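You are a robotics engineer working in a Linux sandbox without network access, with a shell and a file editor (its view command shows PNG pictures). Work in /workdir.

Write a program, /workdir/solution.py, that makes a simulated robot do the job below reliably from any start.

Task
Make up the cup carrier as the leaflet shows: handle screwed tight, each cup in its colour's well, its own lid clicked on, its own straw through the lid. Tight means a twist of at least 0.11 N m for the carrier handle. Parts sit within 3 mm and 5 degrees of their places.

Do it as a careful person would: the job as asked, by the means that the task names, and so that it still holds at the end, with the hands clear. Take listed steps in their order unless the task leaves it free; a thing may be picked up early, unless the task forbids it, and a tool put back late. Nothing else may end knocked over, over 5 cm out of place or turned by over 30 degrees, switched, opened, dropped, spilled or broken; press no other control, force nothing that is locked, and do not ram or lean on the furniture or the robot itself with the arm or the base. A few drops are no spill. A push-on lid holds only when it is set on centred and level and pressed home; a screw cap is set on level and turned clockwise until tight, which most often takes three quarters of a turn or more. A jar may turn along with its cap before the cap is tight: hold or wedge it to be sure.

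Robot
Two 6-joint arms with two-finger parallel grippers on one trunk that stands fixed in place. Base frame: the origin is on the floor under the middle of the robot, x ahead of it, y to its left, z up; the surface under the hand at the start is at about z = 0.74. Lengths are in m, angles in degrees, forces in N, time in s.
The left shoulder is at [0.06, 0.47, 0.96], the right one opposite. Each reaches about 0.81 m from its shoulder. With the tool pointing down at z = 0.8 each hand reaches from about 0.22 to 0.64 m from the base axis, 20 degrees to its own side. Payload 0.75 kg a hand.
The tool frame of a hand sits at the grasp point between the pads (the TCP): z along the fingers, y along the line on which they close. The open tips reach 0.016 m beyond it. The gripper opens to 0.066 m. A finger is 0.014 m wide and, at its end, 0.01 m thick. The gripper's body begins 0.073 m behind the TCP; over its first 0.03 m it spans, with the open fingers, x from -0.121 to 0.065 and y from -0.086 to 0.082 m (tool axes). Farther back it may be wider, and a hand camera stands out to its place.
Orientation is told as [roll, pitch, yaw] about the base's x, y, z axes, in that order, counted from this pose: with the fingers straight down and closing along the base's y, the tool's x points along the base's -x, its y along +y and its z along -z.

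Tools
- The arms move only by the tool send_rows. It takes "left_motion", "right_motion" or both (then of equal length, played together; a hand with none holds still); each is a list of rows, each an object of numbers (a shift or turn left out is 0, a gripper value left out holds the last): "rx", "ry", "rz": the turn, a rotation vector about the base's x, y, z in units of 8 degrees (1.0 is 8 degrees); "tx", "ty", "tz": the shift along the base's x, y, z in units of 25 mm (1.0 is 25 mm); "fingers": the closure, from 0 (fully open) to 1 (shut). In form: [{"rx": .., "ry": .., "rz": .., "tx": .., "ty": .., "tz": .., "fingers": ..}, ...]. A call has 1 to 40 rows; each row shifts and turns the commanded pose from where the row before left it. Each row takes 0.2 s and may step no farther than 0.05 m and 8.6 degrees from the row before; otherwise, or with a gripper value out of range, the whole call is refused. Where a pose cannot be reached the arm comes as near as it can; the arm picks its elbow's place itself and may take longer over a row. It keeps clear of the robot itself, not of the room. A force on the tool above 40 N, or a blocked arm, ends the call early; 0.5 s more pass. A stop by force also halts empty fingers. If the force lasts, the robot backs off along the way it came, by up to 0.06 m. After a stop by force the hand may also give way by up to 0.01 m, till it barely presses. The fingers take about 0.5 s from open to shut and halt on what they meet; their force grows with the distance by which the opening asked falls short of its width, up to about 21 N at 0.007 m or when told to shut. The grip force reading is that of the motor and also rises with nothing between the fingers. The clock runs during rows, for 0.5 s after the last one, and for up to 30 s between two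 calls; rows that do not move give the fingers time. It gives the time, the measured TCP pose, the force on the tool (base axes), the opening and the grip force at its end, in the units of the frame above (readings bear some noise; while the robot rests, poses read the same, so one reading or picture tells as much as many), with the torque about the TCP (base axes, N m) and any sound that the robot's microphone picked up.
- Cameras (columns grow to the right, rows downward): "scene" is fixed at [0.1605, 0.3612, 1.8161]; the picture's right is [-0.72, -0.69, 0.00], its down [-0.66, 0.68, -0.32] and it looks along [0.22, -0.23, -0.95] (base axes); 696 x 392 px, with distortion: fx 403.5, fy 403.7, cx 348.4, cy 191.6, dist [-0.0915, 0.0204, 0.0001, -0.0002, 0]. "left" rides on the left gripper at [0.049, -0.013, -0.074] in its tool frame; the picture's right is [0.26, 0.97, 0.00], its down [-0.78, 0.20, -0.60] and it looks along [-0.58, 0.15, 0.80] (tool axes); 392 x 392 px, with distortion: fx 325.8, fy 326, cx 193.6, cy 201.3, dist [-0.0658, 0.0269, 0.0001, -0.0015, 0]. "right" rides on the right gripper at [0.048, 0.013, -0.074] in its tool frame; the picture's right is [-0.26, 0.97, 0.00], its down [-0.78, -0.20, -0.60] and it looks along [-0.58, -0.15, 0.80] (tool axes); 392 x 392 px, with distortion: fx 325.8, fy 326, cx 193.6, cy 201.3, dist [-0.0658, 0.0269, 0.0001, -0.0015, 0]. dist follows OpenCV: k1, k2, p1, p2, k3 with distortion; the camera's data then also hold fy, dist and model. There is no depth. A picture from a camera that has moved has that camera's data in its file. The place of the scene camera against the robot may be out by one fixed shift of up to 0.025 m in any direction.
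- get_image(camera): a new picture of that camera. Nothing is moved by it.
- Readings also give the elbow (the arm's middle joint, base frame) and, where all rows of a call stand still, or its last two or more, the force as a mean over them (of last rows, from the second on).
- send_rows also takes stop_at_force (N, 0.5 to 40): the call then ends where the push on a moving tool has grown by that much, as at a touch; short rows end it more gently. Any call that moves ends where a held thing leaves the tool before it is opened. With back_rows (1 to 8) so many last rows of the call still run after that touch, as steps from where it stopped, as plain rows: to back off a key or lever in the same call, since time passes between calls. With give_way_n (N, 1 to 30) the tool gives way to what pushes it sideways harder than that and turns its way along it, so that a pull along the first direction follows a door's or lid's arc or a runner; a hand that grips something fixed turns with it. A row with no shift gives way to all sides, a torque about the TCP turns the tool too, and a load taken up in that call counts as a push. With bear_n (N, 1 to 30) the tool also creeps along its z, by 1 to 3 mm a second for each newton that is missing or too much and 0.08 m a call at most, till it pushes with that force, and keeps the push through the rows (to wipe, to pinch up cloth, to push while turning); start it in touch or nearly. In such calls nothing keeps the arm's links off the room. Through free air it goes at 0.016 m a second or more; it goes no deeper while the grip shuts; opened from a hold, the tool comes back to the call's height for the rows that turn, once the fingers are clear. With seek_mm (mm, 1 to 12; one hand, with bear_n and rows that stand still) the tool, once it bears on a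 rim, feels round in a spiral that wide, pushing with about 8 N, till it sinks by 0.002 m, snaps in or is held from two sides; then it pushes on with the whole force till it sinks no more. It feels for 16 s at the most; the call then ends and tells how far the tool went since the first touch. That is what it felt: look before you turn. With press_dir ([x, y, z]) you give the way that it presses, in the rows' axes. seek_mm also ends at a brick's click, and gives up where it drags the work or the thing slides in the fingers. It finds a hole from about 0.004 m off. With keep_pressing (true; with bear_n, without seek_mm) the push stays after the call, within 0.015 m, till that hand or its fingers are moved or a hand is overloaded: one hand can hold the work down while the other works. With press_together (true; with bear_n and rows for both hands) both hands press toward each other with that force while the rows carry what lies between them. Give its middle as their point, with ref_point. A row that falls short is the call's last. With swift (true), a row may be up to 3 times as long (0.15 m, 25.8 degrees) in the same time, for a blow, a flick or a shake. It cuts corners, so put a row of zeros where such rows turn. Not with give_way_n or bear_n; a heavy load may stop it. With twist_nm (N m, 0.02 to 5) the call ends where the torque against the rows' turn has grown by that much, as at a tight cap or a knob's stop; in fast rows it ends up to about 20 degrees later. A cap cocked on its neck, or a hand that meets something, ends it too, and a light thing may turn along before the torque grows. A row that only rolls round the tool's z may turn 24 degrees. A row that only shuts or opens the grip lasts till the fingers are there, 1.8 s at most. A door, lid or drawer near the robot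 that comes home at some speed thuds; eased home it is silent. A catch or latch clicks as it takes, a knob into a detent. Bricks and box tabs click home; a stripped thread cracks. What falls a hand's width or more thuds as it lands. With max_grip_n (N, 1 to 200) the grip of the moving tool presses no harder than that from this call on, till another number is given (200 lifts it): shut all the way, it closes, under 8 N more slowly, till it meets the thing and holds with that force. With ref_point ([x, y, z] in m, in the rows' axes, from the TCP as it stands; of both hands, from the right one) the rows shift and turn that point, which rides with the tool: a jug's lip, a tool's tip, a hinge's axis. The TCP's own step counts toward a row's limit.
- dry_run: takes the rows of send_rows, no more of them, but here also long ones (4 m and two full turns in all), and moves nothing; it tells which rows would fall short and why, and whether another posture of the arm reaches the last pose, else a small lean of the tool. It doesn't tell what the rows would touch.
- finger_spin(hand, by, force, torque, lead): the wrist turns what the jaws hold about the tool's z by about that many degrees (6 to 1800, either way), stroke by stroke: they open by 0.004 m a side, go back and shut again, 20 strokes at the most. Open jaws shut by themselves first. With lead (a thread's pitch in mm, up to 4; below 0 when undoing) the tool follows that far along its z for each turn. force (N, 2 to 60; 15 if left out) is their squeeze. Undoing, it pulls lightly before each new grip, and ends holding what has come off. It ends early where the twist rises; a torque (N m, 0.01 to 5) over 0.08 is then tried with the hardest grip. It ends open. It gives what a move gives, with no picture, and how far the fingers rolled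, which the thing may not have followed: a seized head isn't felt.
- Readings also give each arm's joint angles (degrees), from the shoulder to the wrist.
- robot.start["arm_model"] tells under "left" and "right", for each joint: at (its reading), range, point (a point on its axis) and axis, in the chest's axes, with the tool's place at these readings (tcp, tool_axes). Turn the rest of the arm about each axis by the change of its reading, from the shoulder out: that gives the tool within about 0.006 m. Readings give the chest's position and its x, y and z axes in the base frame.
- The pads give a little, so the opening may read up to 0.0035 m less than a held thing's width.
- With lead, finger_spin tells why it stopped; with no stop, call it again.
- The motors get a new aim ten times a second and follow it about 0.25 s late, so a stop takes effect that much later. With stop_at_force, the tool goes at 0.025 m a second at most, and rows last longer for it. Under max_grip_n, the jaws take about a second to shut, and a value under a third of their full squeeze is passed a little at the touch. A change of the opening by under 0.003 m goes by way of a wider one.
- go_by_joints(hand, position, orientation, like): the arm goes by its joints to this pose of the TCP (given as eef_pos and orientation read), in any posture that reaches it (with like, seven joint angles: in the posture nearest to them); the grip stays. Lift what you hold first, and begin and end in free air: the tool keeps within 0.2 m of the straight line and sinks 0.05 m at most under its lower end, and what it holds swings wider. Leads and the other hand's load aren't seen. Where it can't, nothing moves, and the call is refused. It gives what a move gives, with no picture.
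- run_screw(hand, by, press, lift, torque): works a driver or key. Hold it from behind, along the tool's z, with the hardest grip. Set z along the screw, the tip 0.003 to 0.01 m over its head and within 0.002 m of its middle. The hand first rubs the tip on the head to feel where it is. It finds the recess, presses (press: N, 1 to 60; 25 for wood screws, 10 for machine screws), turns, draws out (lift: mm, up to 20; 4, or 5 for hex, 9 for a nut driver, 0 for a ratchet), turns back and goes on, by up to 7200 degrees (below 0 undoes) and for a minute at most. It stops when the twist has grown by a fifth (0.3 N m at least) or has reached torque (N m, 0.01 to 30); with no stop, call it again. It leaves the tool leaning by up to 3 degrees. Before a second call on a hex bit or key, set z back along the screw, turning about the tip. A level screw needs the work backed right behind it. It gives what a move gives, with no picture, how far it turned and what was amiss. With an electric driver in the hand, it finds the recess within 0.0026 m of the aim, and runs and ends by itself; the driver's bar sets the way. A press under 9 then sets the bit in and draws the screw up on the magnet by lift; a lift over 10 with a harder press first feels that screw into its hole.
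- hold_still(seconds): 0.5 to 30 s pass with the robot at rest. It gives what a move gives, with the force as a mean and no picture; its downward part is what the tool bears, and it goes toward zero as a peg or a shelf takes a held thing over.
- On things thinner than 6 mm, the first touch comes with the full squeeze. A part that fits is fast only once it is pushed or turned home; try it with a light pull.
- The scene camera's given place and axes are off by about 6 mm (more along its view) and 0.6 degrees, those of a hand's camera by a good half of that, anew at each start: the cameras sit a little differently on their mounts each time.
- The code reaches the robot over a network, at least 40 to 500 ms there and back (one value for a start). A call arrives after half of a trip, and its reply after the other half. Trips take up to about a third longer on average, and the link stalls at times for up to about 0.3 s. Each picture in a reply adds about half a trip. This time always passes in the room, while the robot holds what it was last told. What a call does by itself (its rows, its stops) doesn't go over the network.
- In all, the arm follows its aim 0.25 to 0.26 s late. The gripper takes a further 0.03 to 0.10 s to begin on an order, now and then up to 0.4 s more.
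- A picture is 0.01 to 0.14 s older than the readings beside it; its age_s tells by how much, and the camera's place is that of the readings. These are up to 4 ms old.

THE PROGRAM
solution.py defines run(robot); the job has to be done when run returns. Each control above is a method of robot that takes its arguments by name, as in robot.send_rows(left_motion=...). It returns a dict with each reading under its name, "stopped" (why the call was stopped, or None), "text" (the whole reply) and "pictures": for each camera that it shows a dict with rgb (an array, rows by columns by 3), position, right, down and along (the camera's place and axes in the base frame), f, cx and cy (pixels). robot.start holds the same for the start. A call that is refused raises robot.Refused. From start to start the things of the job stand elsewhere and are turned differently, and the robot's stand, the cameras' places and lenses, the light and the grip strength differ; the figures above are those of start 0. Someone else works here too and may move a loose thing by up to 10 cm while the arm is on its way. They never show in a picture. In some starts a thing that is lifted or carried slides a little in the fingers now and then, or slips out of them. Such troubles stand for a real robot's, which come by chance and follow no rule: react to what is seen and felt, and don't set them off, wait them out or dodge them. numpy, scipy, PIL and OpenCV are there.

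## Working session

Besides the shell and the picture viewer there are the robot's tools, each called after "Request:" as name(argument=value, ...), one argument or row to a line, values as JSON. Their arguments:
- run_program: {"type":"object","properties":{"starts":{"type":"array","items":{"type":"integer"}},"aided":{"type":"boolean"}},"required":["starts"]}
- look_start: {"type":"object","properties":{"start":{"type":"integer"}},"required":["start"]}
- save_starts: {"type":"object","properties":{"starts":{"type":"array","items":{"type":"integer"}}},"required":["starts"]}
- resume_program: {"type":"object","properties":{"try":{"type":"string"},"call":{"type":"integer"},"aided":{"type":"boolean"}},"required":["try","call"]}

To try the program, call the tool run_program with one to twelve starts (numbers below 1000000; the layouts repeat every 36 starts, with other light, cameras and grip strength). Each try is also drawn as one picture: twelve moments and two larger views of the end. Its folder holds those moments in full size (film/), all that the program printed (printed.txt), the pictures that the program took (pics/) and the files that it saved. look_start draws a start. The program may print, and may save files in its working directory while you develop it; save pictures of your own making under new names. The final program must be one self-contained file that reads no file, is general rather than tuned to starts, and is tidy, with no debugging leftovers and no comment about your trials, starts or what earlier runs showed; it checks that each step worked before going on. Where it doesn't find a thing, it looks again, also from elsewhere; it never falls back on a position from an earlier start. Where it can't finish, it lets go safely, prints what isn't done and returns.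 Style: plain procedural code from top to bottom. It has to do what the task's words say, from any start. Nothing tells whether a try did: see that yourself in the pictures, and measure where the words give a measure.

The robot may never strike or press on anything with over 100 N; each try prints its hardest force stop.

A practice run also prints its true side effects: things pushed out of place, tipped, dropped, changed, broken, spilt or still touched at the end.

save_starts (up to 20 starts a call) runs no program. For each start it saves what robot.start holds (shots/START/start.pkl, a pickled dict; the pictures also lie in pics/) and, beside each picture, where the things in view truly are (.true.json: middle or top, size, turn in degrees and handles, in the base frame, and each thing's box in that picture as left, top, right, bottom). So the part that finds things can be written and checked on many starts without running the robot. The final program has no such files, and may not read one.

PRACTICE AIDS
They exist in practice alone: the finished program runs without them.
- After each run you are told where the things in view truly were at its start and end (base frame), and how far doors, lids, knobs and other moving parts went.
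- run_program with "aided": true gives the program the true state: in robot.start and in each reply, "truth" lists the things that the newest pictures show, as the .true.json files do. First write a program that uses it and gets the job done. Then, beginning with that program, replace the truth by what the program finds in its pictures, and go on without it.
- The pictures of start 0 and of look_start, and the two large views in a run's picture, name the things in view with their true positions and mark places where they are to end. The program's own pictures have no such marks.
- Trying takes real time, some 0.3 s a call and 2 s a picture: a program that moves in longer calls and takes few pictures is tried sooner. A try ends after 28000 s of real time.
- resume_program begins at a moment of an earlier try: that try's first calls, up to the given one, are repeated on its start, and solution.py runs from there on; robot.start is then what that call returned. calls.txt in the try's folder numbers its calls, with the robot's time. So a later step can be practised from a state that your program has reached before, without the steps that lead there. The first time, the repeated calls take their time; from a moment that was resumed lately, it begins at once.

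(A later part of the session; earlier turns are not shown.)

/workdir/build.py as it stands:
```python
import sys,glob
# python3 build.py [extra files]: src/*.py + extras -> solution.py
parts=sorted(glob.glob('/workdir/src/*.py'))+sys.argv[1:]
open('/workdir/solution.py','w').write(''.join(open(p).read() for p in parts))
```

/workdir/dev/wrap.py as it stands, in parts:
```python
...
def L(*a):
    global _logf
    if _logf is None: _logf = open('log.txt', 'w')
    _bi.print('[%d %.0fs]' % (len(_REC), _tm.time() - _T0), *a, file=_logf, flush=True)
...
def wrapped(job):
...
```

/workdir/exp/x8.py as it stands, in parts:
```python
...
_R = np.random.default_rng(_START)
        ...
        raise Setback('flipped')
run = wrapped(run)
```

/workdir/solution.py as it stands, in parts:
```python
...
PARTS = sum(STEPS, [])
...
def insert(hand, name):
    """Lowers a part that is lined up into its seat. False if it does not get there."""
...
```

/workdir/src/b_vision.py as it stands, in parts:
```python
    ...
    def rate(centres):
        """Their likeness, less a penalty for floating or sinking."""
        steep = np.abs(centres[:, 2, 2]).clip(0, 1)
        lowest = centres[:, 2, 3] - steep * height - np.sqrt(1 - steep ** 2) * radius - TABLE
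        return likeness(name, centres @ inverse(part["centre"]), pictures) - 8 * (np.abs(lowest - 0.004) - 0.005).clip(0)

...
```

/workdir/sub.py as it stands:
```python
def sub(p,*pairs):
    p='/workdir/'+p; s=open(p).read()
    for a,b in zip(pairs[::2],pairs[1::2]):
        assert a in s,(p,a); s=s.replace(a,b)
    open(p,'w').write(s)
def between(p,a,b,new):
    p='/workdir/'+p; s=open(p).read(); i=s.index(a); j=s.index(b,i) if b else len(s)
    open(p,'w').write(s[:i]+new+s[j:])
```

```bash
cd /workdir; cat src/b_vision.py
```

```text
# ---------------------------------------------------------------- pictures

EDGE_NOISE = 0.5    # px, of one point of an outline
EDGE_BIAS = 0.25    # px, common to all its points
SIZE_BIAS = 0.00025
SHAPE_NOISE = spread(0.0001, 0.05)
VOTES = {True: 1, None: 0, False: -1}    # for a thing being where it is looked for


def colour_cast(rgb):
    """The logarithm of red and blue over green on the picture's white surfaces."""
    pixels = cv2.resize(rgb, None, fx=0.25, fy=0.25, interpolation=cv2.INTER_AREA).reshape(-1, 3) + 1.0
    tints = np.log(pixels[:, [0, 2]] / pixels[:, [1]])
    tints = tints[(pixels.max(1) > 50) & (np.abs(tints + [0, 0.05]) < 0.25).all(1)]
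    if len(tints) < 100:
        return np.zeros(2)
    cast = np.array([np.median(tints[:, 0]), np.percentile(tints[:, 1], 70)])
    for _ in range(5):
        away = norm(tints - cast)
        cast = np.median(tints[away <= max(0.06, away.min())], 0)
    return cast


def colour_labels(rgb):
    smooth = cv2.GaussianBlur(rgb, (0, 0), 0.6).clip(0) + 4
    redness, blueness = np.log(smooth[..., 0] / smooth[..., 1]), np.log(smooth[..., 2] / smooth[..., 1])
    labels = np.full(redness.shape, PLAIN, np.uint8)
    labels[smooth.max(2) < 42] = DARK
    labels[(redness > 0.17) & (blueness < -0.12)] = WOOD
    labels[(redness > 0.25) & (blueness > 0.09 - 0.8 * redness)] = RED
    labels[(redness < -0.17) & (blueness < -0.1)] = GREEN
    labels[(blueness > 0.22) & (redness < 0.1)] = BLUE
    labels[smooth.max(2) < 20] = DARK
    return labels


def to_pixels(picture, points):
    return points[..., :2] / points[..., 2:] * picture["focal"] + picture["middle"]


def robot_depth(picture):
    """For each pixel, about how far off the robot itself is there; infinite where it does not show."""
    patches, into = [], inverse(picture["pose"])
    angles = np.arange(12) * np.pi / 6
    for hand in HANDS:
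        q, gap = picture["at"][hand] + joint_error(hand, picture["at"][hand]), arms[hand]["gap"]
        own = things[picture["camera"]]["parent"] == hand
        for side in (1, -1):
            corners = put(into @ tool(hand, q), (FINGER + [0, gap / 2, 0]) * [1, side, 1])
            patches += [(0 if own else corners[:, 2].mean() - 0.02, corners)]
        centres, radii = arm_balls(hand, q, gap)
        for centre, radius in zip(put(into, centres), radii):
            if radius > 0.01 and not own:
                ring = put(pointing(centre, centre), np.c_[np.cos(angles), np.sin(angles), 0 * angles] * (1.2 * radius))
                patches.append((centre[2], ring))
    depth = np.full(picture["shape"], np.inf, np.float32)
    for distance, corners in sorted(patches, key=lambda patch: -patch[0]):
        if corners[:, 2].min() > 0.005:
            cv2.fillConvexPoly(depth, cv2.convexHull(to_pixels(picture, corners).round().astype(np.int32)), float(distance))
    return cv2.erode(depth, np.ones((7, 7), np.uint8))


def bare_picture(camera, at):
    """What is known of a picture before it is taken at the given readings."""
    picture = dict(state["lenses"][camera], camera=camera, at=at, pose=locate(camera, at)[0])
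    return picture | dict(robot=robot_depth(picture))


def develop(camera, shot):
    """Undistorts and white-balances a shot, and labels its colours."""
    picture = bare_picture(camera, readings())
    state["casts"][camera].append(colour_cast(shot["rgb"]))
    red, blue = np.median(state["casts"][camera], 0)
    matrix = np.array([[shot["f"], 0, shot["cx"]], [0, shot["fy"], shot["cy"]], [0, 0, 1]])
    maps = cv2.initUndistortRectifyMap(matrix, np.array(shot["dist"]), None, matrix, picture["shape"][::-1], cv2.CV_32FC1)
    balanced = (shot["rgb"] * np.exp([-red, 0, -blue])).astype(np.float32)
    picture["rgb"] = cv2.remap(balanced, *maps, cv2.INTER_CUBIC)
    picture["labels"] = colour_labels(picture["rgb"])
    picture["labels"][(picture["robot"] < np.inf) & (picture["labels"] == PLAIN) | (picture["robot"] == 0)] = DARK
    return picture


def shoot(camera):
    source = camera.split()[0]
    return develop(camera, state["robot"].get_image(camera=source)["pictures"][source])


# ---------------------------------------------------------------- outlines

def in_view(picture, points, border=5):
    pixels = to_pixels(picture, points)
    return (points[..., 2] > 0.03) & ((pixels > border) & (pixels < np.array(picture["shape"][::-1]) - border)).all(-1)


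def shows(picture, points):
    """Which points (base frame) lie in the picture and are not hidden by the robot."""
    seen = put(inverse(picture["pose"]), points)
    shown = in_view(picture, seen)
    columns, rows = to_pixels(picture, seen[shown]).astype(int).T
    shown[shown] = picture["robot"][rows, columns] > seen[shown, 2]
    return shown


def outline(name, pose, picture, others):
    """Points on the visible outline of a thing, in its own frame, with their outward normals and labels."""
    view = inverse(picture["pose"]) @ pose
    found = [(np.zeros((0, 3)), np.zeros((0, 2)), np.zeros(0, int))]
    for index, part in enumerate(SHAPES[name]):
        corners = part["points"]
        seen = put(view, corners)
        flat = (seen[:, :2] / seen[:, 2:].clip(0.02) * picture["focal"]).astype(np.float32)
        ring = cv2.convexHull(flat, returnPoints=False)[:, 0]
        after = np.roll(ring, -1)
        sides = flat[after] - flat[ring]
        ends = np.cumsum(norm(sides) + 1e-6)
        along = np.arange(1.0, ends[-1], max(3, ends[-1] / 250))
        side = np.searchsorted(ends, along)
        back = ((ends[side] - along) / (norm(sides)[side] + 1e-6))[:, None]
        points = corners[ring[side]] * back + corners[after[side]] * (1 - back)
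        keep = in_view(picture, put(view, points)) & (np.minimum(seen[ring, 2], seen[after, 2])[side] > 0.02)
        found.append((points[keep], unit(sides[side, ::-1] * [1, -1])[keep], np.full(keep.sum(), index)))
    points, normals, indices = (np.concatenate(column) for column in zip(*found))
    labels = np.array([part["label"] for part in SHAPES[name]])[indices]
    columns, rows = to_pixels(picture, put(view, points)).round().astype(int).T
    clear = (picture["robot"][rows, columns] > put(view, points)[:, 2]) & (labels != DARK)
    eye, placed = picture["pose"][:3, 3], put(pose, points)
    if kind(name) == "straw" and pose[2, 2] > 0.9:
        clear &= placed[:, 2] > TABLE + SOCKET + 0.005
    if kind(name) == "cup":    # seen from end on, its wall mirrors the table
        clear &= (indices > 0) | (np.abs(unit(placed - eye) @ pose[:3, 2]) < np.cos(32 * DEG))
    beside = placed + np.c_[normals / picture["focal"], 0 * indices] @ picture["pose"][:3, :3].T * 2.5 * norm(placed - eye)[:, None]
    for bodies, own in ((solids({name: (pose, SHAPES[name])}), True), (others, False)):
        foreign = (bodies["index"][:, None] != indices) | (not own)
        hidden = ray_hits(bodies, eye, placed, -0.0005) < 1
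        hits = ray_hits(bodies, eye, beside, 0)
        blends = (bodies["label"][:, None] == labels) & (labels != PLAIN) & (hits < np.inf)
        clear &= ~(foreign & (hidden | blends | (hits < 0.97))).any(0)
    return points[clear], normals[clear], labels[clear]


def find_edges(picture, pixels, normals, labels, reach):
    """Searches along each normal for the edge where the label ends; gives offsets, finds and how much each point counts."""
    steps = np.arange(-reach - 3, reach + 3.01, 0.5)
    lines = (pixels[:, None] + steps[:, None] * normals[:, None]).astype(np.float32)
    rgb = cv2.remap(picture["rgb"], lines[..., 0], lines[..., 1], cv2.INTER_CUBIC)
    seen = cv2.remap(picture["labels"], lines[..., 0], lines[..., 1], cv2.INTER_NEAREST, borderValue=DARK)
    rgb -= rgb.mean(2, keepdims=True) * np.where(labels == PLAIN, 0, 0.8)[:, None, None]    # shadows count for little
    slope = np.pad(norm(rgb[:, 2:] - rgb[:, :-2]), ((0, 0), (1, 1)))

    def near(values, *offsets):
        return sum(values[:, 6 + k:len(steps) - 6 + k] * 1.0 for k in offsets) / len(offsets)

    mine, dark = seen == labels[:, None], seen == DARK
    ending = np.where(labels[:, None] == PLAIN, near(mine, -3) * 0.6 + near(~mine, 4) * 0.4,
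                      np.maximum(near(mine, -1, -2, -3), 0.8 * near(mine, -4, -5, -6)) - near(mine, 4, 5, 6))
    score = ((near(slope, 0) >= near(slope, -1)) & (near(slope, 0) > near(slope, 1)) & (near(slope, 0) > 2.5)
             & (ending > 0.5) & (near(dark, 4, 5, 6) < 0.5))
    score = score * ending * np.sqrt(near(slope, 0)) * np.exp(-0.5 * (steps[6:-6] / reach) ** 2)
    rows, best = np.arange(len(pixels)), score.argmax(1)
    before, peak, beyond = (slope[rows, best + k] for k in (5, 6, 7))
    offsets = steps[best + 6] + 0.25 * (before - beyond) / np.minimum(before - 2 * peak + beyond, -1e-6)
    return offsets, score[rows, best] > 0, ~dark[:, np.abs(steps) < 4].any(1) * np.where(labels == PLAIN, 0.3, 1)


def colour_ends(picture, pose, points, normals, labels):
    """At which outline points the colour ends within 2 mm; close up, that holds where sheen blurs the edge."""
    seen = put(inverse(picture["pose"]) @ pose, points)
    across = normals * 0.002 * picture["focal"] / seen[:, 2:]
    ends = (to_pixels(picture, seen)[:, None] + across[:, None] * [[-1], [1]]).astype(np.float32)
    inside, outside = (cv2.remap(picture["labels"], ends, None, cv2.INTER_NEAREST) == labels[:, None]).T
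    return inside & ~outside & (seen[:, 2] < 0.25)


def edge_derivative(picture, pose, points, normals):
    """How far outline points move along their normals, in px, for a small motion of the thing."""
    view = inverse(picture["pose"]) @ pose
    seen = put(view, points)
    across = normals * picture["focal"] / seen[:, 2:]
    way = np.c_[across, -(across * seen[:, :2]).sum(1) / seen[:, 2]] @ view[:3, :3]
    return np.c_[way, np.cross(points, way)]


def nearness(name, pose, pictures):
    return min(norm((picture["pose"] - pose @ SHAPES[name][0]["centre"])[:3, 3]) for picture in pictures)


def condense(derivative, normals, misses, weights, distance):
    """Boils many edge points down to six equations of unit noise; all of them may lie too far out, or on an oval."""
    x, y = normals.T
    rows = np.c_[np.ones(len(misses)), x * x - y * y, 2 * x * y, derivative, misses] * (np.sqrt(weights) / EDGE_NOISE)[:, None]
    bias = np.hypot(EDGE_BIAS, SIZE_BIAS * state["lenses"]["left camera"]["focal"][0] / distance) * np.array([1, 0.6, 0.6])
    triangle = np.linalg.qr(np.vstack([rows, np.diag(np.r_[1 / bias, np.zeros(7)])]), mode="r")
    return triangle[3:9, 3:9], triangle[3:9, 9]


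def fit(name, guess, doubt, pictures, reach):
    """Lays a thing's outline on the edges in the pictures, starting reach px around the guess.

    Gives the pose, its equations, the number of outline points in plain view and the share that fits.
    """
    pose, others, firmness = guess, surroundings([name]), inverse(doubt)
    distance = nearness(name, guess, pictures) if pictures else 1
    for reach in np.r_[np.geomspace(max(reach, 3), 2.5, 2 + int(reach / 4)), 2.5]:
        matches = []
        for picture in pictures:
            points, normals, labels = outline(name, pose, picture, others)
            if len(points):
                pixels = to_pixels(picture, put(inverse(picture["pose"]) @ pose, points))
                offsets, found, counts = find_edges(picture, pixels, normals, labels, round(2 * reach) / 2)
                matches.append((picture, points, normals, (pixels * normals).sum(1) + offsets, found, counts, labels))
        if not matches:
            return dict(pose=guess, seen=0, share=0.0)
        outward, found, counts, labels = (np.concatenate([match[k] for match in matches]) for k in (2, 4, 5, 6))
        for scale in (reach / 2, reach / 4, max(reach / 8, 0.5)):
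            misses = np.concatenate([(to_pixels(picture, put(inverse(picture["pose"]) @ pose, points)) * normals).sum(1) - edges
                                     for picture, points, normals, edges, *_ in matches])
            derivative = np.vstack([edge_derivative(match[0], pose, *match[1:3]) for match in matches])
            weights = found / (1 + (misses / scale) ** 2) * np.where(labels == PLAIN, min(0.7, 5 / reach ** 2), 1)
            matrix, rest = condense(derivative, outward, misses, weights, distance)
            step = -np.linalg.solve(matrix.T @ matrix + firmness, matrix.T @ rest + firmness @ untwist(inverse(guess) @ pose))
            pose, rest, misses = pose @ twist(step), rest + matrix @ step, misses + derivative @ step
    fitting = found & (np.abs(misses) < np.clip(0.2 / distance, 1, 2))
    nearly = np.concatenate([colour_ends(match[0], pose, *match[1:3], match[6]) for match in matches])
    counts = counts * np.where(nearly & ~fitting, 0.3, 1)
    if name == "carrier":    # its rim fits however it is turned
        counts = counts * np.where(labels == WOOD, 0.3, 1)
    return dict(pose=pose, matrix=matrix, rest=rest, seen=counts.sum(), share=counts @ fitting / max(counts.sum(), 1))


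def observe(name, picture, guess=None, leeway=None):
    """Feeds the filter with a thing's outline. True if it is there, False if not, None if that is not to be told.

    If the thing shows clearly, but not where the filter would have it, it is taken to have moved within leeway.
    """
    picture["pose"], eye_derivative = locate(picture["camera"], picture["at"])
    pose, derivative = locate(name, picture["at"])
    guess = pose if guess is None else guess
    points, normals, _ = outline(name, guess, picture, surroundings([name]))
    if len(points) < 15:
        return None
    derivative = adjoint(inverse(pose)) @ (derivative - eye_derivative)
    doubt = derivative @ state["P"] @ derivative.T + wobble(name, 0.0015, 1)
    moves = edge_derivative(picture, guess, points, normals)
    reach = np.clip(2.5 * np.sqrt(((moves @ doubt) * moves).sum(1).mean()), 3, 16 if guess is pose else 8)
    result = fit(name, guess, doubt, [picture], reach)
    if result["seen"] < 15:
        return None
    if result["share"] < 0.55:
        return False
    matrix, offset = result["matrix"], inverse(result["pose"]) @ pose
    surprise = -result["rest"] - matrix @ untwist(offset)
    noise = np.eye(6) + matrix @ SHAPE_NOISE @ matrix.T
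    if surprise @ np.linalg.solve(gain(state["P"], matrix @ derivative, noise)[1], surprise) > 30:
        if result["share"] < 0.7 or result["seen"] < 30:
            return None
        loosen(name, wobble(name, 0.003, 1.5) if leeway is None else leeway)
    things[name]["base"], state["x"][SLOTS[name]] = things[name]["base"] @ inverse(offset), untwist(offset)
    feed(matrix @ derivative, surprise, noise)
    return True


def ring_contrast(picture, pose, radius, z):
    """How much the brightness changes across a ring round the axis of pose."""
    angles = np.arange(36) * 10 * DEG
    rings = np.array([np.c_[r * np.cos(angles), r * np.sin(angles), z + 0 * angles] for r in radius + np.linspace(-0.002, 0.002, 5)])
    pixels = to_pixels(picture, put(inverse(picture["pose"]) @ pose, rings)).astype(np.float32)
    brightness = cv2.remap(picture["rgb"].max(2), pixels, None, cv2.INTER_LINEAR)
    return np.median(np.ptp(brightness, axis=0) / (brightness.mean(0) + 5))


def wrong_way_up(name, picture):
    """Whether a close picture shows a lid's groove where its boss should be, or the reverse; its outline does not tell."""
    facing = unit((inverse(where(name)) @ picture["pose"])[:3, 3])[2]
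    face = where(name) if facing > 0 else where(name) @ TURNED_OVER
    groove, boss = ring_contrast(picture, face, 0.0255, LID_PLATE), ring_contrast(picture, face, 0.0075, LID)
    return abs(facing) > 0.5 and (groove - boss) * np.sign(facing) > 0.15


def glance(hand):
    """Takes a picture with an empty hand's camera and observes all known things in it."""
    picture = shoot(hand + " camera")
    for name in present():
        observe(name, picture)


# ---------------------------------------------------------------- finding things

def occupancy(points, label, pictures):
    """For each point, the share of the pictures that show the label there; other things may hide it."""
    flat = points.reshape(-1, 3).T.astype(np.float32)
    yes, total = np.zeros(flat.shape[1], np.float32), np.full(flat.shape[1], 0.4, np.float32)
    worth = np.array([1, 0.3, 0.3, 0.3, 0.3, 0], np.float32)
    worth[label] = 1
    for picture in pictures:
        into = inverse(picture["pose"]).astype(np.float32)
        x, y, z = into[:3, :3] @ flat + into[:3, 3:]
        z = np.maximum(z, 1e-4)
        column, row = ((part / z * np.float32(focal) + np.float32(middle + 1.5)).clip(0, size + 1).astype(np.int32)
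                       for part, focal, middle, size in zip((x, y), picture["focal"], picture["middle"], picture["shape"][::-1]))
        seen = np.pad(picture["labels"], 1, constant_values=DARK)[row, column]
        yes += seen == label
        total += worth[seen]
    return (yes / total).reshape(points.shape[:-1])


def likeness(name, poses, pictures):
    """How well a thing at each pose fills its colours in the pictures, with none of them around it."""
    parts = [part for part in SHAPES[name] if part["label"] != PLAIN]
    parts = parts if name == "carrier" else parts[:1]
    count, score = 10 if name == "carrier" else 24, 0
    angles = np.arange(count) * 2.4
    for part in parts:
        ways = np.c_[np.cos(angles), np.sin(angles)]
        ways /= np.abs(ways).max(1, keepdims=True) if name == "tray" else 1
        skin = np.c_[ways, np.linspace(-0.9, 0.9, count)] * part["size"][:3]
        around = np.vstack([skin + np.c_[ways, 0 * angles] * 0.007, np.outer([-1, 1, 1, 1], UP) * (part["size"][2] + 0.016)])
        inside = skin * ([0.8, 0.8, 1] if part["size"][0] > 0.01 else [0, 0, 1])
        filled = occupancy(put(poses @ part["centre"], np.vstack([inside, around])), part["label"], pictures)
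        score = score + filled[:, :count].mean(1) - 0.8 * filled[:, count:].mean(1)
    return score / len(parts)


def unexplained(picture, name):
    """The picture without the patches of colour that the other known things account for."""
    labels, pose = picture["labels"].copy(), locate(picture["camera"], picture["at"])[0]
    for other in present():
        for part in SHAPES[other] if other != name else []:
            corners = put(inverse(pose) @ locate(other, picture["at"])[0], part["points"])
            if corners[:, 2].min() > 0.02:
                patch = np.zeros_like(labels)
                cv2.fillConvexPoly(patch, cv2.convexHull(to_pixels(picture, corners).round().astype(np.int32)), 1)
                labels[(cv2.dilate(patch, np.ones((9, 9), np.uint8)) > 0) & (labels == part["label"])] = DARK
    return picture | dict(labels=labels, pose=pose)


def coloured_points(label, pictures, top):
    """Points over the table, up to the height top, at which most pictures show this colour."""
    points = [np.zeros((0, 3))]
    for picture in pictures:
        pixels = np.argwhere(picture["labels"] == label)[:, ::-1]
        if len(pixels) > 20:
            rays = np.c_[(chance.choice(pixels, 6000) - picture["middle"]) / picture["focal"], np.ones(6000)] @ picture["pose"][:3, :3].T
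            lengths = (chance.uniform(TABLE, top, 6000) - picture["pose"][2, 3]) / rays[:, 2]
            points.append((picture["pose"][:3, 3] + rays * lengths[:, None])[lengths > 0.05])
    points = np.vstack(points)
    points = points[((points[:, :2] > (0.15, -0.7)) & (points[:, :2] < (1.0, 0.95))).all(1)]
    points = points[occupancy(points, label, pictures) > 0.55]
    return chance.permutation(points[np.unique((points / 0.003).astype(int), axis=0, return_index=True)[1]])


def candidates(name, pictures):
    """The few poses at which the colours in the pictures suit a thing best."""
    part, flat = SHAPES[name][0], name in ("carrier", "tray")
    height, radius, half = part["centre"][2, 3], part["size"][0], part["size"][2]
    points = coloured_points(part["label"], pictures, TABLE + height + half + (0 if flat else 0.04))[:1500]
    if len(points) == 0:
        return []
    first = chance.integers(len(points), size=2500)
    near = (cdist(points, points) < 2 * part["size"][:3].max())[first]
    second = (near * chance.random(near.shape, np.float32)).argmax(1)
    upright = (chance.random(len(first)) < 0.4) | flat
    axes = np.where(upright[:, None], UP, points[first] - points[second] + 1e-6)
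    poses = pointing(axes, (points[first] + points[second]) / 2) @ turn(2, chance.uniform(0, 2 * np.pi, len(first)))
    poses[upright, 2, 3] = TABLE + height + (0 if flat else 0.006)

    def rate(centres):
        """Their likeness, less a penalty for floating or sinking."""
        steep = np.abs(centres[:, 2, 2]).clip(0, 1)
        lowest = centres[:, 2, 3] - steep * height - np.sqrt(1 - steep ** 2) * radius - TABLE
        return likeness(name, centres @ inverse(part["centre"]), pictures) - 8 * (np.abs(lowest - 0.004) - 0.005).clip(0)

    scores = rate(poses)
    best = np.argsort(-scores)[:60]
    poses, scores, each = poses[best], scores[best], np.arange(len(best))
    freedom = np.array([1, 1, 0, 0, 0, 20] if flat else [1, 1, 1, 15, 15, 0])
    for size in (0.01, 0.006, 0.004, 0.002, 0.0015, 0.001):
        steps = chance.normal(0, size, (len(best), 16, 6)) * freedom * (chance.random((len(best), 16, 6)) < 0.6)
        steps[:, 0] = 0
        trials = poses[:, None] @ twist(steps.reshape(-1, 6)).reshape(-1, 16, 4, 4)
        rated = rate(trials.reshape(-1, 4, 4)).reshape(-1, 16)
        poses, scores = trials[each, rated.argmax(1)], rated.max(1)
    distinct = []
    for pose in poses[np.argsort(-scores)]:
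        if all(norm(pose[:3, 3] - other[:3, 3]) > 0.025 for other in distinct):
            distinct.append(pose)
    ends = [np.eye(4)] if flat else [np.eye(4), turn(0, np.pi)]
    guesses = [pose @ end @ inverse(part["centre"]) for pose in distinct[:4] for end in ends]
    if name == "handle":    # the knob alone tells little of where the rod points
        guesses += [pointing(np.array([np.cos(a), np.sin(a), 0.03]), distinct[0][:3, 3]) @ inverse(part["centre"])
                    for a in np.arange(0, 360, 6) * DEG if distinct[0][2, 3] < TABLE + 0.08]
        guesses += [shift(*pose[:3, 3]) @ inverse(part["centre"]) for pose in distinct[:2]]
    return [guess for guess in guesses if guess[2, 2] > -0.7 or kind(name) == "cup"]


def rests(name, pose):
    """Whether a thing at this pose would lie on the table, on a board or on something else."""
    points = put(pose, np.vstack([part["points"] for part in SHAPES[name]]))
    lowest = points[:, 2].min() - TABLE
    highest = 0.024 if kind(name) == "lid" else 0.016    # a lid may stand on its boss
    return lowest > -0.008 and (lowest < highest or abs(distances(surroundings([name, "leaflet"]), points).min()) < 0.004)


def search(name, pictures):
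    """The pose at which the pictures show a thing, or None."""
    pictures = [unexplained(picture, name) for picture in pictures]
    centre = SHAPES[name][0]["centre"]
    best, best_score = None, 0.55
    for guess in candidates(name, pictures):
        middle = (guess @ centre)[None, :3, 3]
        showing = [picture for picture in pictures if shows(picture, middle)[0]]
        showing = sorted(showing, key=lambda picture: norm(picture["pose"][:3, 3] - middle[0]))[:5]
        pose = fit(name, guess, wobble(name, 0.005, 6), showing, 7)["pose"]
        results = [fit(name, pose, wobble(name, 0.003, 1), [picture], 5) for picture in showing]
        score = sum(result["share"] * result["seen"] for result in results) / (sum(result["seen"] for result in results) + 15)
        if score > best_score and len(showing) > 1 and rests(name, pose):
            best, best_score = pose, score
    return best


def scattered(pose, doubt):
    return pose @ twist(chance.multivariate_normal(np.zeros(6), doubt, 2500) * chance.random((2500, 1)))


def retrace(name, picture, doubt):
    """Like observe, for a thing that may have moved as far as the covariance doubt."""
    if screwed_in(name):
        return observe(name, picture)
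    pose, bare = locate(name, picture["at"])[0], [unexplained(picture, name)]
    guesses = scattered(pose, doubt)
    guesses = [pose, *guesses[np.argsort(-likeness(name, guesses, bare))[:3]]]
    if name == "handle" and things[name]["parent"] in HANDS:    # the knob alone does not tell how far it has swivelled
        pads = where(things[name]["parent"])
        guesses += list(pads @ turn(1, np.array([-7, -3.5, 3.5, 7]) * DEG) @ inverse(pads) @ pose)
    results = [fit(name, guess, wobble(name, 0.003, 3), bare, 10) for guess in guesses]
    scores = np.array([result["share"] * result["seen"] / (result["seen"] + 8) for result in results])
    if scores[1:].max() > max(scores[0] + 0.1, 0.6):
        return observe(name, picture, results[scores.argmax()]["pose"], doubt)
    return observe(name, picture, results[0]["pose"] if scores[0] > 0.7 else None)


def assembly():
    """The carrier, and the cups and lids that ride on it."""
    return ["carrier"] + [name for name in present() if name in state["done"] and kind(name) in ("cup", "lid")]


def agreement(names, pictures):
    """How many points of the things' outlines the pictures show about where the filter has them, and how many they do not."""
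    results = [fit(name, where(name), wobble(name, 0.002, 2), [picture], 8) for name in names for picture in pictures]
    return sum(result["seen"] * np.array([result["share"], 1 - result["share"]]) for result in results)


def retrace_carrier(pictures, doubt):
    """Shifts the carrier's estimate within the covariance doubt, if it and what rides on it fit clearly better elsewhere."""
    names, start = assembly(), where("carrier")
    for picture in pictures:
        picture["pose"] = locate(picture["camera"], picture["at"])[0]
    (hits, misses), best = agreement(names, pictures), start
    if misses < 0.4 * hits + 5:
        return
    for scale in (1, 0.2, 0.07):
        guesses = scattered(best, doubt * scale ** 2)
        best = guesses[sum(likeness(name, guesses @ inverse(start) @ where(name), pictures) for name in names).argmax()]
    things["carrier"]["base"] = best
    better, worse = agreement(names, pictures)
    if better > worse + 20 and better / (better + worse) > hits / (hits + misses) + 0.15:
        attach("carrier", None, best, wobble("carrier", 0.004, 3))
    else:
        things["carrier"]["base"] = start
```

```bash
cd /workdir; python3 - <<'EOF'
import sys; sys.path.insert(0,'/workdir')
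from sub import *
sub('src/b_vision.py',
'trials = poses[:, None]','variants = poses[:, None]',
'rate(trials.reshape','rate(variants.reshape',
'poses, scores = trials[each','poses, scores = variants[each')
s=open('exp/x8.py').read()
s=s.replace('run = wrapped(run)','''_REPLAN = list(_R.choice(PARTS, 4, replace=False)) if 3000 <= _START < 4000 else []
_as_planned = as_planned
def as_planned(hand, name, stages):
    if name in _REPLAN:
        _REPLAN.remove(name); L('== INJECT replan', name); return False
    return _as_planned(hand, name, stages)
run = wrapped(run)''')
open('exp/x8.py','w').write(s)
EOF
awk 'length>140 {print FILENAME": "$0}' src/*.py; rm -f runs/033_start1[23][0-46-9]/rec*.stream; python3 build.py dev/wrap.py exp/x8.py; python3 -c "import ast;ast.parse(open('solution.py').read())"
```

```text
src/e_grasp.py:     return np.array([[(ball_gaps(put(AZIMUTHS[::2], first[0]), first[1], *second) > 0.018).sum() > 1 for second in balls] for first in balls])
src/e_grasp.py:             merit, _, *plan = best_grip(OTHER[giver], name, pose, values, 0, scene_with(name, pose, (centres.reshape(-1, 3), np.tile(radii, 2))))
```

Request:
run_program(
  starts=[3005,3012,1004,1005,1006,1007,1008,1009,1010,1011],
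  aided=true,
)

```text
start 3005: the program ran to its end; ended at 1642 s after 635 calls; force stops 0; side effects: none; picture: runs/035_start3005/film.png
truly, at the start (base frame, m): cup carrier middle [0.504, 0.067, 0.763], turned -98.0 degrees; juice cup middle [0.456, 0.43, 0.807], turned -41.0 degrees; cup straw middle [0.535, -0.18, 0.835], turned -90.0 degrees; juice cup middle [0.554, 0.284, 0.807], turned -88.0 degrees; cup straw middle [0.625, -0.115, 0.835], turned -90.0 degrees; juice cup middle [0.619, 0.524, 0.763], turned -176.0 degrees; cup straw middle [0.535, -0.11, 0.835], turned -90.0 degrees; carrier handle middle [0.728, -0.247, 0.84], turned 74.0 degrees; cup lid middle [0.371, 0.259, 0.759], turned 112.0 degrees; cup lid middle [0.561, -0.321, 0.756], turned 79.0 degrees; cup lid middle [0.427, -0.204, 0.759], turned 40.0 degrees; cup board middle [0.525, 0.345, 0.744], turned -90.0 degrees
truly, at the end (base frame, m): cup carrier middle [0.512, 0.071, 0.763], turned 174.0 degrees; juice cup middle [0.57, 0.095, 0.813], turned 26.0 degrees; cup straw middle [0.57, 0.094, 0.845], turned -134.0 degrees; juice cup middle [0.463, 0.108, 0.813], turned 146.0 degrees; cup straw middle [0.463, 0.107, 0.846], turned 180.0 degrees; juice cup middle [0.506, 0.009, 0.813], turned 169.0 degrees; cup straw middle [0.507, 0.008, 0.845], turned -53.0 degrees; carrier handle middle [0.512, 0.071, 0.854], turned 16.0 degrees; cup lid middle [0.57, 0.095, 0.876], turned 124.0 degrees; cup lid middle [0.463, 0.108, 0.876], turned 78.0 degrees; cup lid middle [0.506, 0.009, 0.876], turned 177.0 degrees; cup board middle [0.525, 0.345, 0.744], turned -90.0 degrees
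The carrier is made up.

start 3012: the program ran to its end; ended at 1568 s after 592 calls; force stops 0; side effects: none; picture: runs/035_start3012/film.png
truly, at the start (base frame, m): cup carrier middle [0.493, 0.087, 0.763], turned -86.0 degrees; juice cup middle [0.536, 0.264, 0.807], turned -121.0 degrees; cup straw middle [0.485, -0.18, 0.835], turned -90.0 degrees; juice cup middle [0.479, 0.371, 0.807], turned -116.0 degrees; cup straw middle [0.575, -0.115, 0.835], turned -90.0 degrees; juice cup middle [0.593, 0.41, 0.807], turned -77.0 degrees; cup straw middle [0.485, -0.11, 0.835], turned -90.0 degrees; carrier handle middle [0.506, -0.363, 0.84], turned 1.0 degrees; cup lid middle [0.308, 0.308, 0.759], turned 103.0 degrees; cup lid middle [0.365, -0.116, 0.759], turned 77.0 degrees; cup lid middle [0.328, -0.311, 0.756], turned -174.0 degrees; lid board middle [0.475, -0.185, 0.764], turned -90.0 degrees; cup board middle [0.471, 0.345, 0.744], turned -89.0 degrees
truly, at the end (base frame, m): cup carrier middle [0.499, 0.091, 0.763], turned -86.0 degrees; juice cup middle [0.465, 0.142, 0.813], turned -100.0 degrees; cup straw middle [0.465, 0.141, 0.846], turned 95.0 degrees; juice cup middle [0.472, 0.036, 0.813], turned 174.0 degrees; cup straw middle [0.472, 0.035, 0.845], turned -86.0 degrees; juice cup middle [0.56, 0.095, 0.813], turned 98.0 degrees; cup straw middle [0.56, 0.096, 0.845], turned -138.0 degrees; carrier handle middle [0.499, 0.091, 0.854], turned 86.0 degrees; cup lid middle [0.465, 0.142, 0.876], turned 177.0 degrees; cup lid middle [0.472, 0.036, 0.876], turned -165.0 degrees; cup lid middle [0.56, 0.095, 0.876], turned -169.0 degrees; cup board middle [0.471, 0.345, 0.744], turned -89.0 degrees
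The carrier is made up.

start 1004: the program ran to its end; ended at 579 s after 160 calls; force stops 0; side effects: none; picture: runs/035_start1004/film.png
truly, at the start (base frame, m): cup carrier middle [0.483, -0.014, 0.763], turned -95.0 degrees; juice cup middle [0.61, 0.231, 0.807], turned -112.0 degrees; cup straw middle [0.485, -0.28, 0.835], turned -90.0 degrees; juice cup middle [0.712, 0.428, 0.763], turned -70.0 degrees; cup straw middle [0.575, -0.215, 0.835], turned -90.0 degrees; juice cup middle [0.568, 0.328, 0.807], turned -52.0 degrees; carrier handle middle [0.755, -0.245, 0.84], turned -21.0 degrees; cup lid middle [0.479, 0.356, 0.759], turned -113.0 degrees; cup lid middle [0.335, -0.246, 0.759], turned 86.0 degrees; cup lid middle [0.317, -0.343, 0.759], turned 139.0 degrees; lid board middle [0.475, -0.285, 0.764], turned -90.0 degrees; cup board middle [0.479, 0.246, 0.744], turned -87.0 degrees
truly, at the end (base frame, m): cup carrier middle [0.483, -0.014, 0.763], turned -95.0 degrees; juice cup middle [0.61, 0.231, 0.807], turned -112.0 degrees; cup straw middle [0.485, -0.28, 0.835], turned -90.0 degrees; juice cup middle [0.712, 0.428, 0.763], turned -70.0 degrees; cup straw middle [0.575, -0.215, 0.835], turned -90.0 degrees; juice cup middle [0.568, 0.328, 0.807], turned -52.0 degrees; cup straw middle [0.485, -0.21, 0.835], turned -90.0 degrees; carrier handle middle [0.652, -0.191, 0.753], turned 23.0 degrees; cup lid middle [0.479, 0.356, 0.759], turned -113.0 degrees; cup lid middle [0.335, -0.246, 0.759], turned 86.0 degrees; cup lid middle [0.317, -0.343, 0.759], turned 139.0 degrees; lid board middle [0.475, -0.285, 0.764], turned -90.0 degrees; scrap tray middle [0.535, 0.56, 0.755], turned -90.0 degrees
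Setback: the handle is not where it was
Setback: the right arm was stopped: held thing left the tool (injected)
Setback: no hand can take the handle to its place
Setback: no hand can take the handle to its place
Setback: no hand can take the handle to its place
Setback: no hand can take the handle to its place
Setback: no hand can take the handle to its place
Setback: no hand can take the handle to its place
Not done: handle, red cup, green cup, blue cup, red lid, green lid, blue lid, red straw, green straw, blue straw

start 1005: the program ran to its end; ended at 1839 s after 607 calls; force stops 0; side effects: none; picture: runs/035_start1005/film.png
truly, at the start (base frame, m): cup carrier middle [0.452, 0.134, 0.763], turned -95.0 degrees; juice cup middle [0.734, 0.397, 0.799], turned 59.0 degrees; cup straw middle [0.492, -0.12, 0.835], turned -88.0 degrees; juice cup middle [0.503, 0.467, 0.807], turned 30.0 degrees; cup straw middle [0.579, -0.051, 0.835], turned -88.0 degrees; juice cup middle [0.481, 0.39, 0.807], turned -89.0 degrees; cup straw middle [0.489, -0.05, 0.835], turned -88.0 degrees; carrier handle middle [0.531, -0.068, 0.848], turned -112.0 degrees; cup lid middle [0.344, 0.394, 0.759], turned -85.0 degrees; cup lid middle [0.428, -0.092, 0.759], turned -47.0 degrees; cup lid middle [0.359, -0.259, 0.757], turned 96.0 degrees
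truly, at the end (base frame, m): cup carrier middle [0.451, 0.137, 0.763], turned -72.0 degrees; juice cup middle [0.405, 0.179, 0.813], turned 9.0 degrees; cup straw middle [0.406, 0.178, 0.845], turned 144.0 degrees; juice cup middle [0.439, 0.076, 0.813], turned -83.0 degrees; cup straw middle [0.439, 0.077, 0.846], turned -67.0 degrees; juice cup middle [0.51, 0.157, 0.813], turned -52.0 degrees; cup straw middle [0.51, 0.156, 0.845], turned -151.0 degrees; carrier handle middle [0.451, 0.137, 0.854], turned 26.0 degrees; cup lid middle [0.405, 0.179, 0.876], turned 6.0 degrees; cup lid middle [0.439, 0.076, 0.876], turned 72.0 degrees; cup lid middle [0.51, 0.157, 0.876], turned 60.0 degrees; cup board middle [0.477, 0.427, 0.744], turned -95.0 degrees
Setback: the left arm was stopped: held thing left the tool (injected)
Setback: the left arm was stopped: held thing left the tool (injected)
Setback: the blue lid is not where it was
Setback: the carrier has moved
The carrier is made up.

start 1006: the program ran to its end; ended at 2323 s after 793 calls; force stops 0; side effects: none; picture: runs/035_start1006/film.png
truly, at the start (base frame, m): cup carrier middle [0.49, -0.01, 0.763], turned 73.0 degrees; juice cup middle [0.45, 0.225, 0.807], turned -11.0 degrees; cup straw middle [0.48, -0.268, 0.835], turned -92.0 degrees; juice cup middle [0.399, 0.426, 0.763], turned 7.0 degrees; cup straw middle [0.572, -0.206, 0.835], turned -92.0 degrees; juice cup middle [0.564, 0.249, 0.807], turned 93.0 degrees; cup straw middle [0.482, -0.198, 0.835], turned -92.0 degrees; carrier handle middle [0.569, -0.391, 0.848], turned -145.0 degrees; cup lid middle [0.331, 0.198, 0.759], turned -107.0 degrees; cup lid middle [0.489, -0.398, 0.758], turned 9.0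 degrees; cup lid middle [0.312, -0.304, 0.759], turned 48.0 degrees; lid board middle [0.47, -0.272, 0.764], turned -92.0 degrees; cup board middle [0.475, 0.245, 0.744], turned -90.0 degrees
truly, at the end (base frame, m): cup carrier middle [0.502, -0.004, 0.763], turned -35.0 degrees; juice cup middle [0.439, 0.0, 0.813], turned 69.0 degrees; cup straw middle [0.439, -0.001, 0.846], turned 127.0 degrees; juice cup middle [0.529, -0.061, 0.813], turned 123.0 degrees; cup straw middle [0.528, -0.062, 0.845], turned 11.0 degrees; juice cup middle [0.537, 0.048, 0.813], turned 51.0 degrees; cup straw middle [0.536, 0.047, 0.845], turned 133.0 degrees; carrier handle middle [0.502, -0.004, 0.854], turned -161.0 degrees; cup lid middle [0.439, 0.0, 0.876], turned 41.0 degrees; cup lid middle [0.529, -0.061, 0.876], turned -119.0 degrees; cup lid middle [0.537, 0.048, 0.876], turned -5.0 degrees; scrap tray middle [0.535, 0.561, 0.755], turned -90.0 degrees; lid board middle [0.469, -0.272, 0.764], turned -92.0 degrees
Setback: the left arm was stopped: held thing left the tool (injected)
Setback: the red lid is not where it was
Setback: the left arm was stopped: held thing left the tool (injected)
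Setback: the carrier has moved
Setback: the green straw is not to be seen
The carrier is made up.

start 1007: the program ran to its end; ended at 2101 s after 732 calls; force stops 0; side effects: none; picture: runs/035_start1007/film.png
truly, at the start (base frame, m): cup carrier middle [0.476, 0.026, 0.763], turned -107.0 degrees; juice cup middle [0.412, 0.386, 0.807], turned 58.0 degrees; cup straw middle [0.485, -0.23, 0.835], turned -90.0 degrees; juice cup middle [0.58, 0.411, 0.807], turned 74.0 degrees; cup straw middle [0.575, -0.165, 0.835], turned -90.0 degrees; juice cup middle [0.56, 0.33, 0.807], turned -161.0 degrees; cup straw middle [0.485, -0.16, 0.835], turned -90.0 degrees; carrier handle middle [0.606, -0.307, 0.848], turned -177.0 degrees; cup lid middle [0.583, 0.207, 0.759], turned 90.0 degrees; cup lid middle [0.448, -0.38, 0.755], turned 17.0 degrees; cup lid middle [0.342, -0.378, 0.755], turned 102.0 degrees; fresh cartridge middle [0.54, 0.818, 0.825], turned -90.0 degrees; scrap tray middle [0.535, 0.61, 0.755], turned -90.0 degrees; filter hood middle [0.54, 0.855, 0.839], turned -90.0 degrees; lid board middle [0.475, -0.235, 0.764], turned -90.0 degrees; water filter middle [0.535, 0.834, 0.828], turned -90.0 degrees
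truly, at the end (base frame, m): cup carrier middle [0.474, 0.026, 0.763], turned -121.0 degrees; juice cup middle [0.475, 0.088, 0.813], turned 144.0 degrees; cup straw middle [0.473, 0.088, 0.846], turned 159.0 degrees; juice cup middle [0.419, -0.005, 0.813], turned 103.0 degrees; cup straw middle [0.418, -0.006, 0.846], turned 168.0 degrees; juice cup middle [0.527, -0.005, 0.813], turned 71.0 degrees; cup straw middle [0.593, 0.066, 0.744], turned -129.0 degrees; carrier handle middle [0.474, 0.026, 0.854], turned -64.0 degrees; cup lid middle [0.475, 0.088, 0.876], turned 8.0 degrees; cup lid middle [0.419, -0.005, 0.876], turned 100.0 degrees; cup lid middle [0.527, -0.005, 0.876], turned 97.0 degrees
Setback: the right arm was stopped: held thing left the tool (injected)
Setback: the handle is not where it was
Setback: the carrier has moved
Setback: the green lid is not where it was
Setback: the right arm cannot reach
Setback: the right arm was stopped: held thing left the tool (injected)
Setback: no hand can take the blue straw to its place
Setback: no hand can take the blue straw to its place
Setback: no hand can take the blue straw to its place
Setback: no hand can take the blue straw to its place
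Setback: no hand can take the blue straw to its place
Setback: no hand can take the blue straw to its place
Not done: blue straw

start 1008: the program ran to its end; ended at 1689 s after 617 calls; force stops 0; side effects: none; picture: runs/035_start1008/film.png
truly, at the start (base frame, m): cup carrier middle [0.381, 0.134, 0.763], turned -100.0 degrees; juice cup middle [0.411, 0.566, 0.799], turned 2.0 degrees; cup straw middle [0.435, -0.13, 0.835], turned -90.0 degrees; juice cup middle [0.402, 0.413, 0.807], turned -179.0 degrees; cup straw middle [0.525, -0.065, 0.835], turned -90.0 degrees; juice cup middle [0.584, 0.463, 0.807], turned -105.0 degrees; cup straw middle [0.435, -0.06, 0.835], turned -90.0 degrees; carrier handle middle [0.597, -0.181, 0.84], turned 1.0 degrees; cup lid middle [0.32, 0.324, 0.759], turned 33.0 degrees; cup lid middle [0.45, -0.285, 0.755], turned 115.0 degrees; cup lid middle [0.334, -0.248, 0.759], turned -80.0 degrees; cup board middle [0.425, 0.395, 0.744], turned -90.0 degrees
truly, at the end (base frame, m): cup carrier middle [0.384, 0.155, 0.763], turned -136.0 degrees; juice cup middle [0.401, 0.215, 0.813], turned -97.0 degrees; cup straw middle [0.4, 0.216, 0.846], turned -161.0 degrees; juice cup middle [0.324, 0.139, 0.813], turned 75.0 degrees; cup straw middle [0.323, 0.139, 0.845], turned -100.0 degrees; juice cup middle [0.427, 0.11, 0.813], turned -129.0 degrees; cup straw middle [0.427, 0.109, 0.846], turned -8.0 degrees; carrier handle middle [0.384, 0.155, 0.854], turned -81.0 degrees; cup lid middle [0.401, 0.215, 0.876], turned 140.0 degrees; cup lid middle [0.324, 0.139, 0.876], turned 156.0 degrees; cup lid middle [0.427, 0.11, 0.876], turned 82.0 degrees; cup board middle [0.425, 0.395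, 0.744], turned -90.0 degrees
Setback: the left arm was stopped: held thing left the tool (injected)
Setback: the left arm was stopped: held thing left the tool (injected)
Setback: the green lid is not where it was
Setback: the green lid is not where it was
The carrier is made up.

start 1009: the program ran to its end; ended at 2003 s after 744 calls; force stops 0; side effects: none; picture: runs/035_start1009/film.png
truly, at the start (base frame, m): cup carrier middle [0.436, -0.014, 0.763], turned -86.0 degrees; juice cup middle [0.496, 0.297, 0.807], turned -11.0 degrees; cup straw middle [0.485, -0.28, 0.835], turned -90.0 degrees; juice cup middle [0.487, 0.161, 0.807], turned 28.0 degrees; cup straw middle [0.575, -0.215, 0.835], turned -90.0 degrees; juice cup middle [0.587, 0.428, 0.777], turned -174.0 degrees; cup straw middle [0.485, -0.21, 0.835], turned -90.0 degrees; carrier handle middle [0.538, -0.203, 0.848], turned -21.0 degrees; cup lid middle [0.332, 0.256, 0.759], turned -124.0 degrees; cup lid middle [0.425, -0.397, 0.759], turned 83.0 degrees; cup lid middle [0.507, -0.331, 0.759], turned -92.0 degrees; lid board middle [0.475, -0.285, 0.764], turned -90.0 degrees; cup board middle [0.482, 0.24, 0.744], turned -92.0 degrees; carrier leaflet middle [0.768, -0.016, 0.873], turned -89.0 degrees
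truly, at the end (base frame, m): cup carrier middle [0.436, -0.013, 0.763], turned -151.0 degrees; juice cup middle [0.469, 0.04, 0.813], turned -37.0 degrees; cup straw middle [0.469, 0.039, 0.846], turned -175.0 degrees; juice cup middle [0.373, -0.011, 0.813], turned -61.0 degrees; cup straw middle [0.374, -0.012, 0.846], turned -174.0 degrees; juice cup middle [0.466, -0.068, 0.813], turned -172.0 degrees; cup straw middle [0.467, -0.068, 0.846], turned -9.0 degrees; carrier handle middle [0.436, -0.013, 0.854], turned -69.0 degrees; cup lid middle [0.469, 0.04, 0.876], turned -53.0 degrees; cup lid middle [0.373, -0.011, 0.876], turned -144.0 degrees; cup lid middle [0.466, -0.068, 0.876], turned 117.0 degrees; lid board middle [0.475, -0.285, 0.764], turned -90.0 degrees; scrap tray middle [0.535, 0.56, 0.755], turned -90.0 degrees
Setback: the right arm was stopped: held thing left the tool (injected)
Setback: the handle does not sit right
Setback: the handle is not where it was
Setback: the green cup is not where it was
Setback: the right arm was stopped: held thing left the tool (injected)
Setback: the blue lid lies the other way up
The carrier is made up.

start 1010: the program ran to its end; ended at 898 s after 249 calls; force stops 0; side effects: carrier handle on the floor; picture: runs/035_start1010/film.png
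truly, at the start (base frame, m): cup carrier middle [0.468, 0.041, 0.763], turned -98.0 degrees; juice cup middle [0.676, 0.476, 0.799], turned 146.0 degrees; cup straw middle [0.535, -0.23, 0.835], turned -90.0 degrees; juice cup middle [0.552, 0.362, 0.807], turned -176.0 degrees; cup straw middle [0.625, -0.165, 0.835], turned -90.0 degrees; juice cup middle [0.772, 0.366, 0.763], turned 100.0 degrees; cup straw middle [0.535, -0.16, 0.835], turned -90.0 degrees; carrier handle middle [0.582, -0.383, 0.84], turned -26.0 degrees; cup lid middle [0.526, 0.272, 0.759], turned 44.0 degrees; cup lid middle [0.471, -0.183, 0.759], turned 77.0 degrees; cup lid middle [0.362, -0.174, 0.759], turned -120.0 degrees; cup board middle [0.53, 0.317, 0.744], turned -87.0 degrees
truly, at the end (base frame, m): cup carrier middle [0.468, 0.041, 0.763], turned -98.0 degrees; juice cup middle [0.676, 0.476, 0.799], turned 146.0 degrees; cup straw middle [0.535, -0.23, 0.835], turned -90.0 degrees; juice cup middle [0.552, 0.362, 0.807], turned -176.0 degrees; cup straw middle [0.625, -0.165, 0.835], turned -90.0 degrees; juice cup middle [0.772, 0.366, 0.763], turned 100.0 degrees; cup straw middle [0.535, -0.16, 0.835], turned -90.0 degrees; carrier handle middle [0.32, 0.054, 0.013], turned 50.0 degrees; cup lid middle [0.526, 0.272, 0.759], turned 44.0 degrees; cup lid middle [0.471, -0.183, 0.759], turned 77.0 degrees; cup lid middle [0.362, -0.174, 0.759], turned -120.0 degrees
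Setback: the right arm was stopped: held thing left the tool (injected)
Setback: the handle is not to be seen
Setback: the handle is not to be seen
Setback: no hand can take the handle to its place
Setback: no hand can take the handle to its place
Setback: no hand can take the handle to its place
Setback: no hand can take the handle to its place
Setback: no hand can take the handle to its place
Not done: handle, red cup, green cup, blue cup, red lid, green lid, blue lid, red straw, green straw, blue straw

start 1011: the program ran to its end; ended at 2065 s after 683 calls; force stops 0; side effects: none; picture: runs/035_start1011/film.png
truly, at the start (base frame, m): cup carrier middle [0.363, 0.138, 0.763], turned 81.0 degrees; juice cup middle [0.53, 0.338, 0.807], turned -89.0 degrees; cup straw middle [0.431, -0.129, 0.835], turned -91.0 degrees; juice cup middle [0.499, 0.463, 0.807], turned -79.0 degrees; cup straw middle [0.521, -0.065, 0.835], turned -91.0 degrees; juice cup middle [0.407, 0.466, 0.807], turned 160.0 degrees; cup straw middle [0.431, -0.059, 0.835], turned -91.0 degrees; carrier handle middle [0.523, 0.171, 0.84], turned 88.0 degrees; cup lid middle [0.284, 0.475, 0.759], turned -102.0 degrees; cup lid middle [0.418, -0.227, 0.759], turned -60.0 degrees; cup lid middle [0.307, -0.056, 0.759], turned 71.0 degrees; cup board middle [0.43, 0.392, 0.744], turned -89.0 degrees; lid board middle [0.421, -0.134, 0.764], turned -91.0 degrees; carrier leaflet middle [0.708, 0.133, 0.873], turned -90.0 degrees
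truly, at the end (base frame, m): cup carrier middle [0.364, 0.138, 0.763], turned 166.0 degrees; juice cup middle [0.424, 0.156, 0.813], turned 17.0 degrees; cup straw middle [0.425, 0.156, 0.846], turned -145.0 degrees; juice cup middle [0.319, 0.18, 0.813], turned 136.0 degrees; cup straw middle [0.32, 0.18, 0.845], turned -39.0 degrees; juice cup middle [0.348, 0.078, 0.813], turned 130.0 degrees; cup straw middle [0.349, 0.079, 0.846], turned -34.0 degrees; carrier handle middle [0.364, 0.138, 0.854], turned 157.0 degrees; cup lid middle [0.424, 0.156, 0.876], turned -61.0 degrees; cup lid middle [0.319, 0.18, 0.876], turned -117.0 degrees; cup lid middle [0.348, 0.078, 0.876], turned 151.0 degrees; cup board middle [0.43, 0.392, 0.744], turned -89.0 degrees
Setback: the blue cup is not where it was
Setback: the left arm was stopped: held thing left the tool (injected)
Setback: the red cup is not where it was
Setback: the carrier has moved
Setback: the right arm was stopped: held thing left the tool (injected)
Setback: something is in the way of the right hand
Setback: something is in the way of the right hand
The carrier is made up.
```

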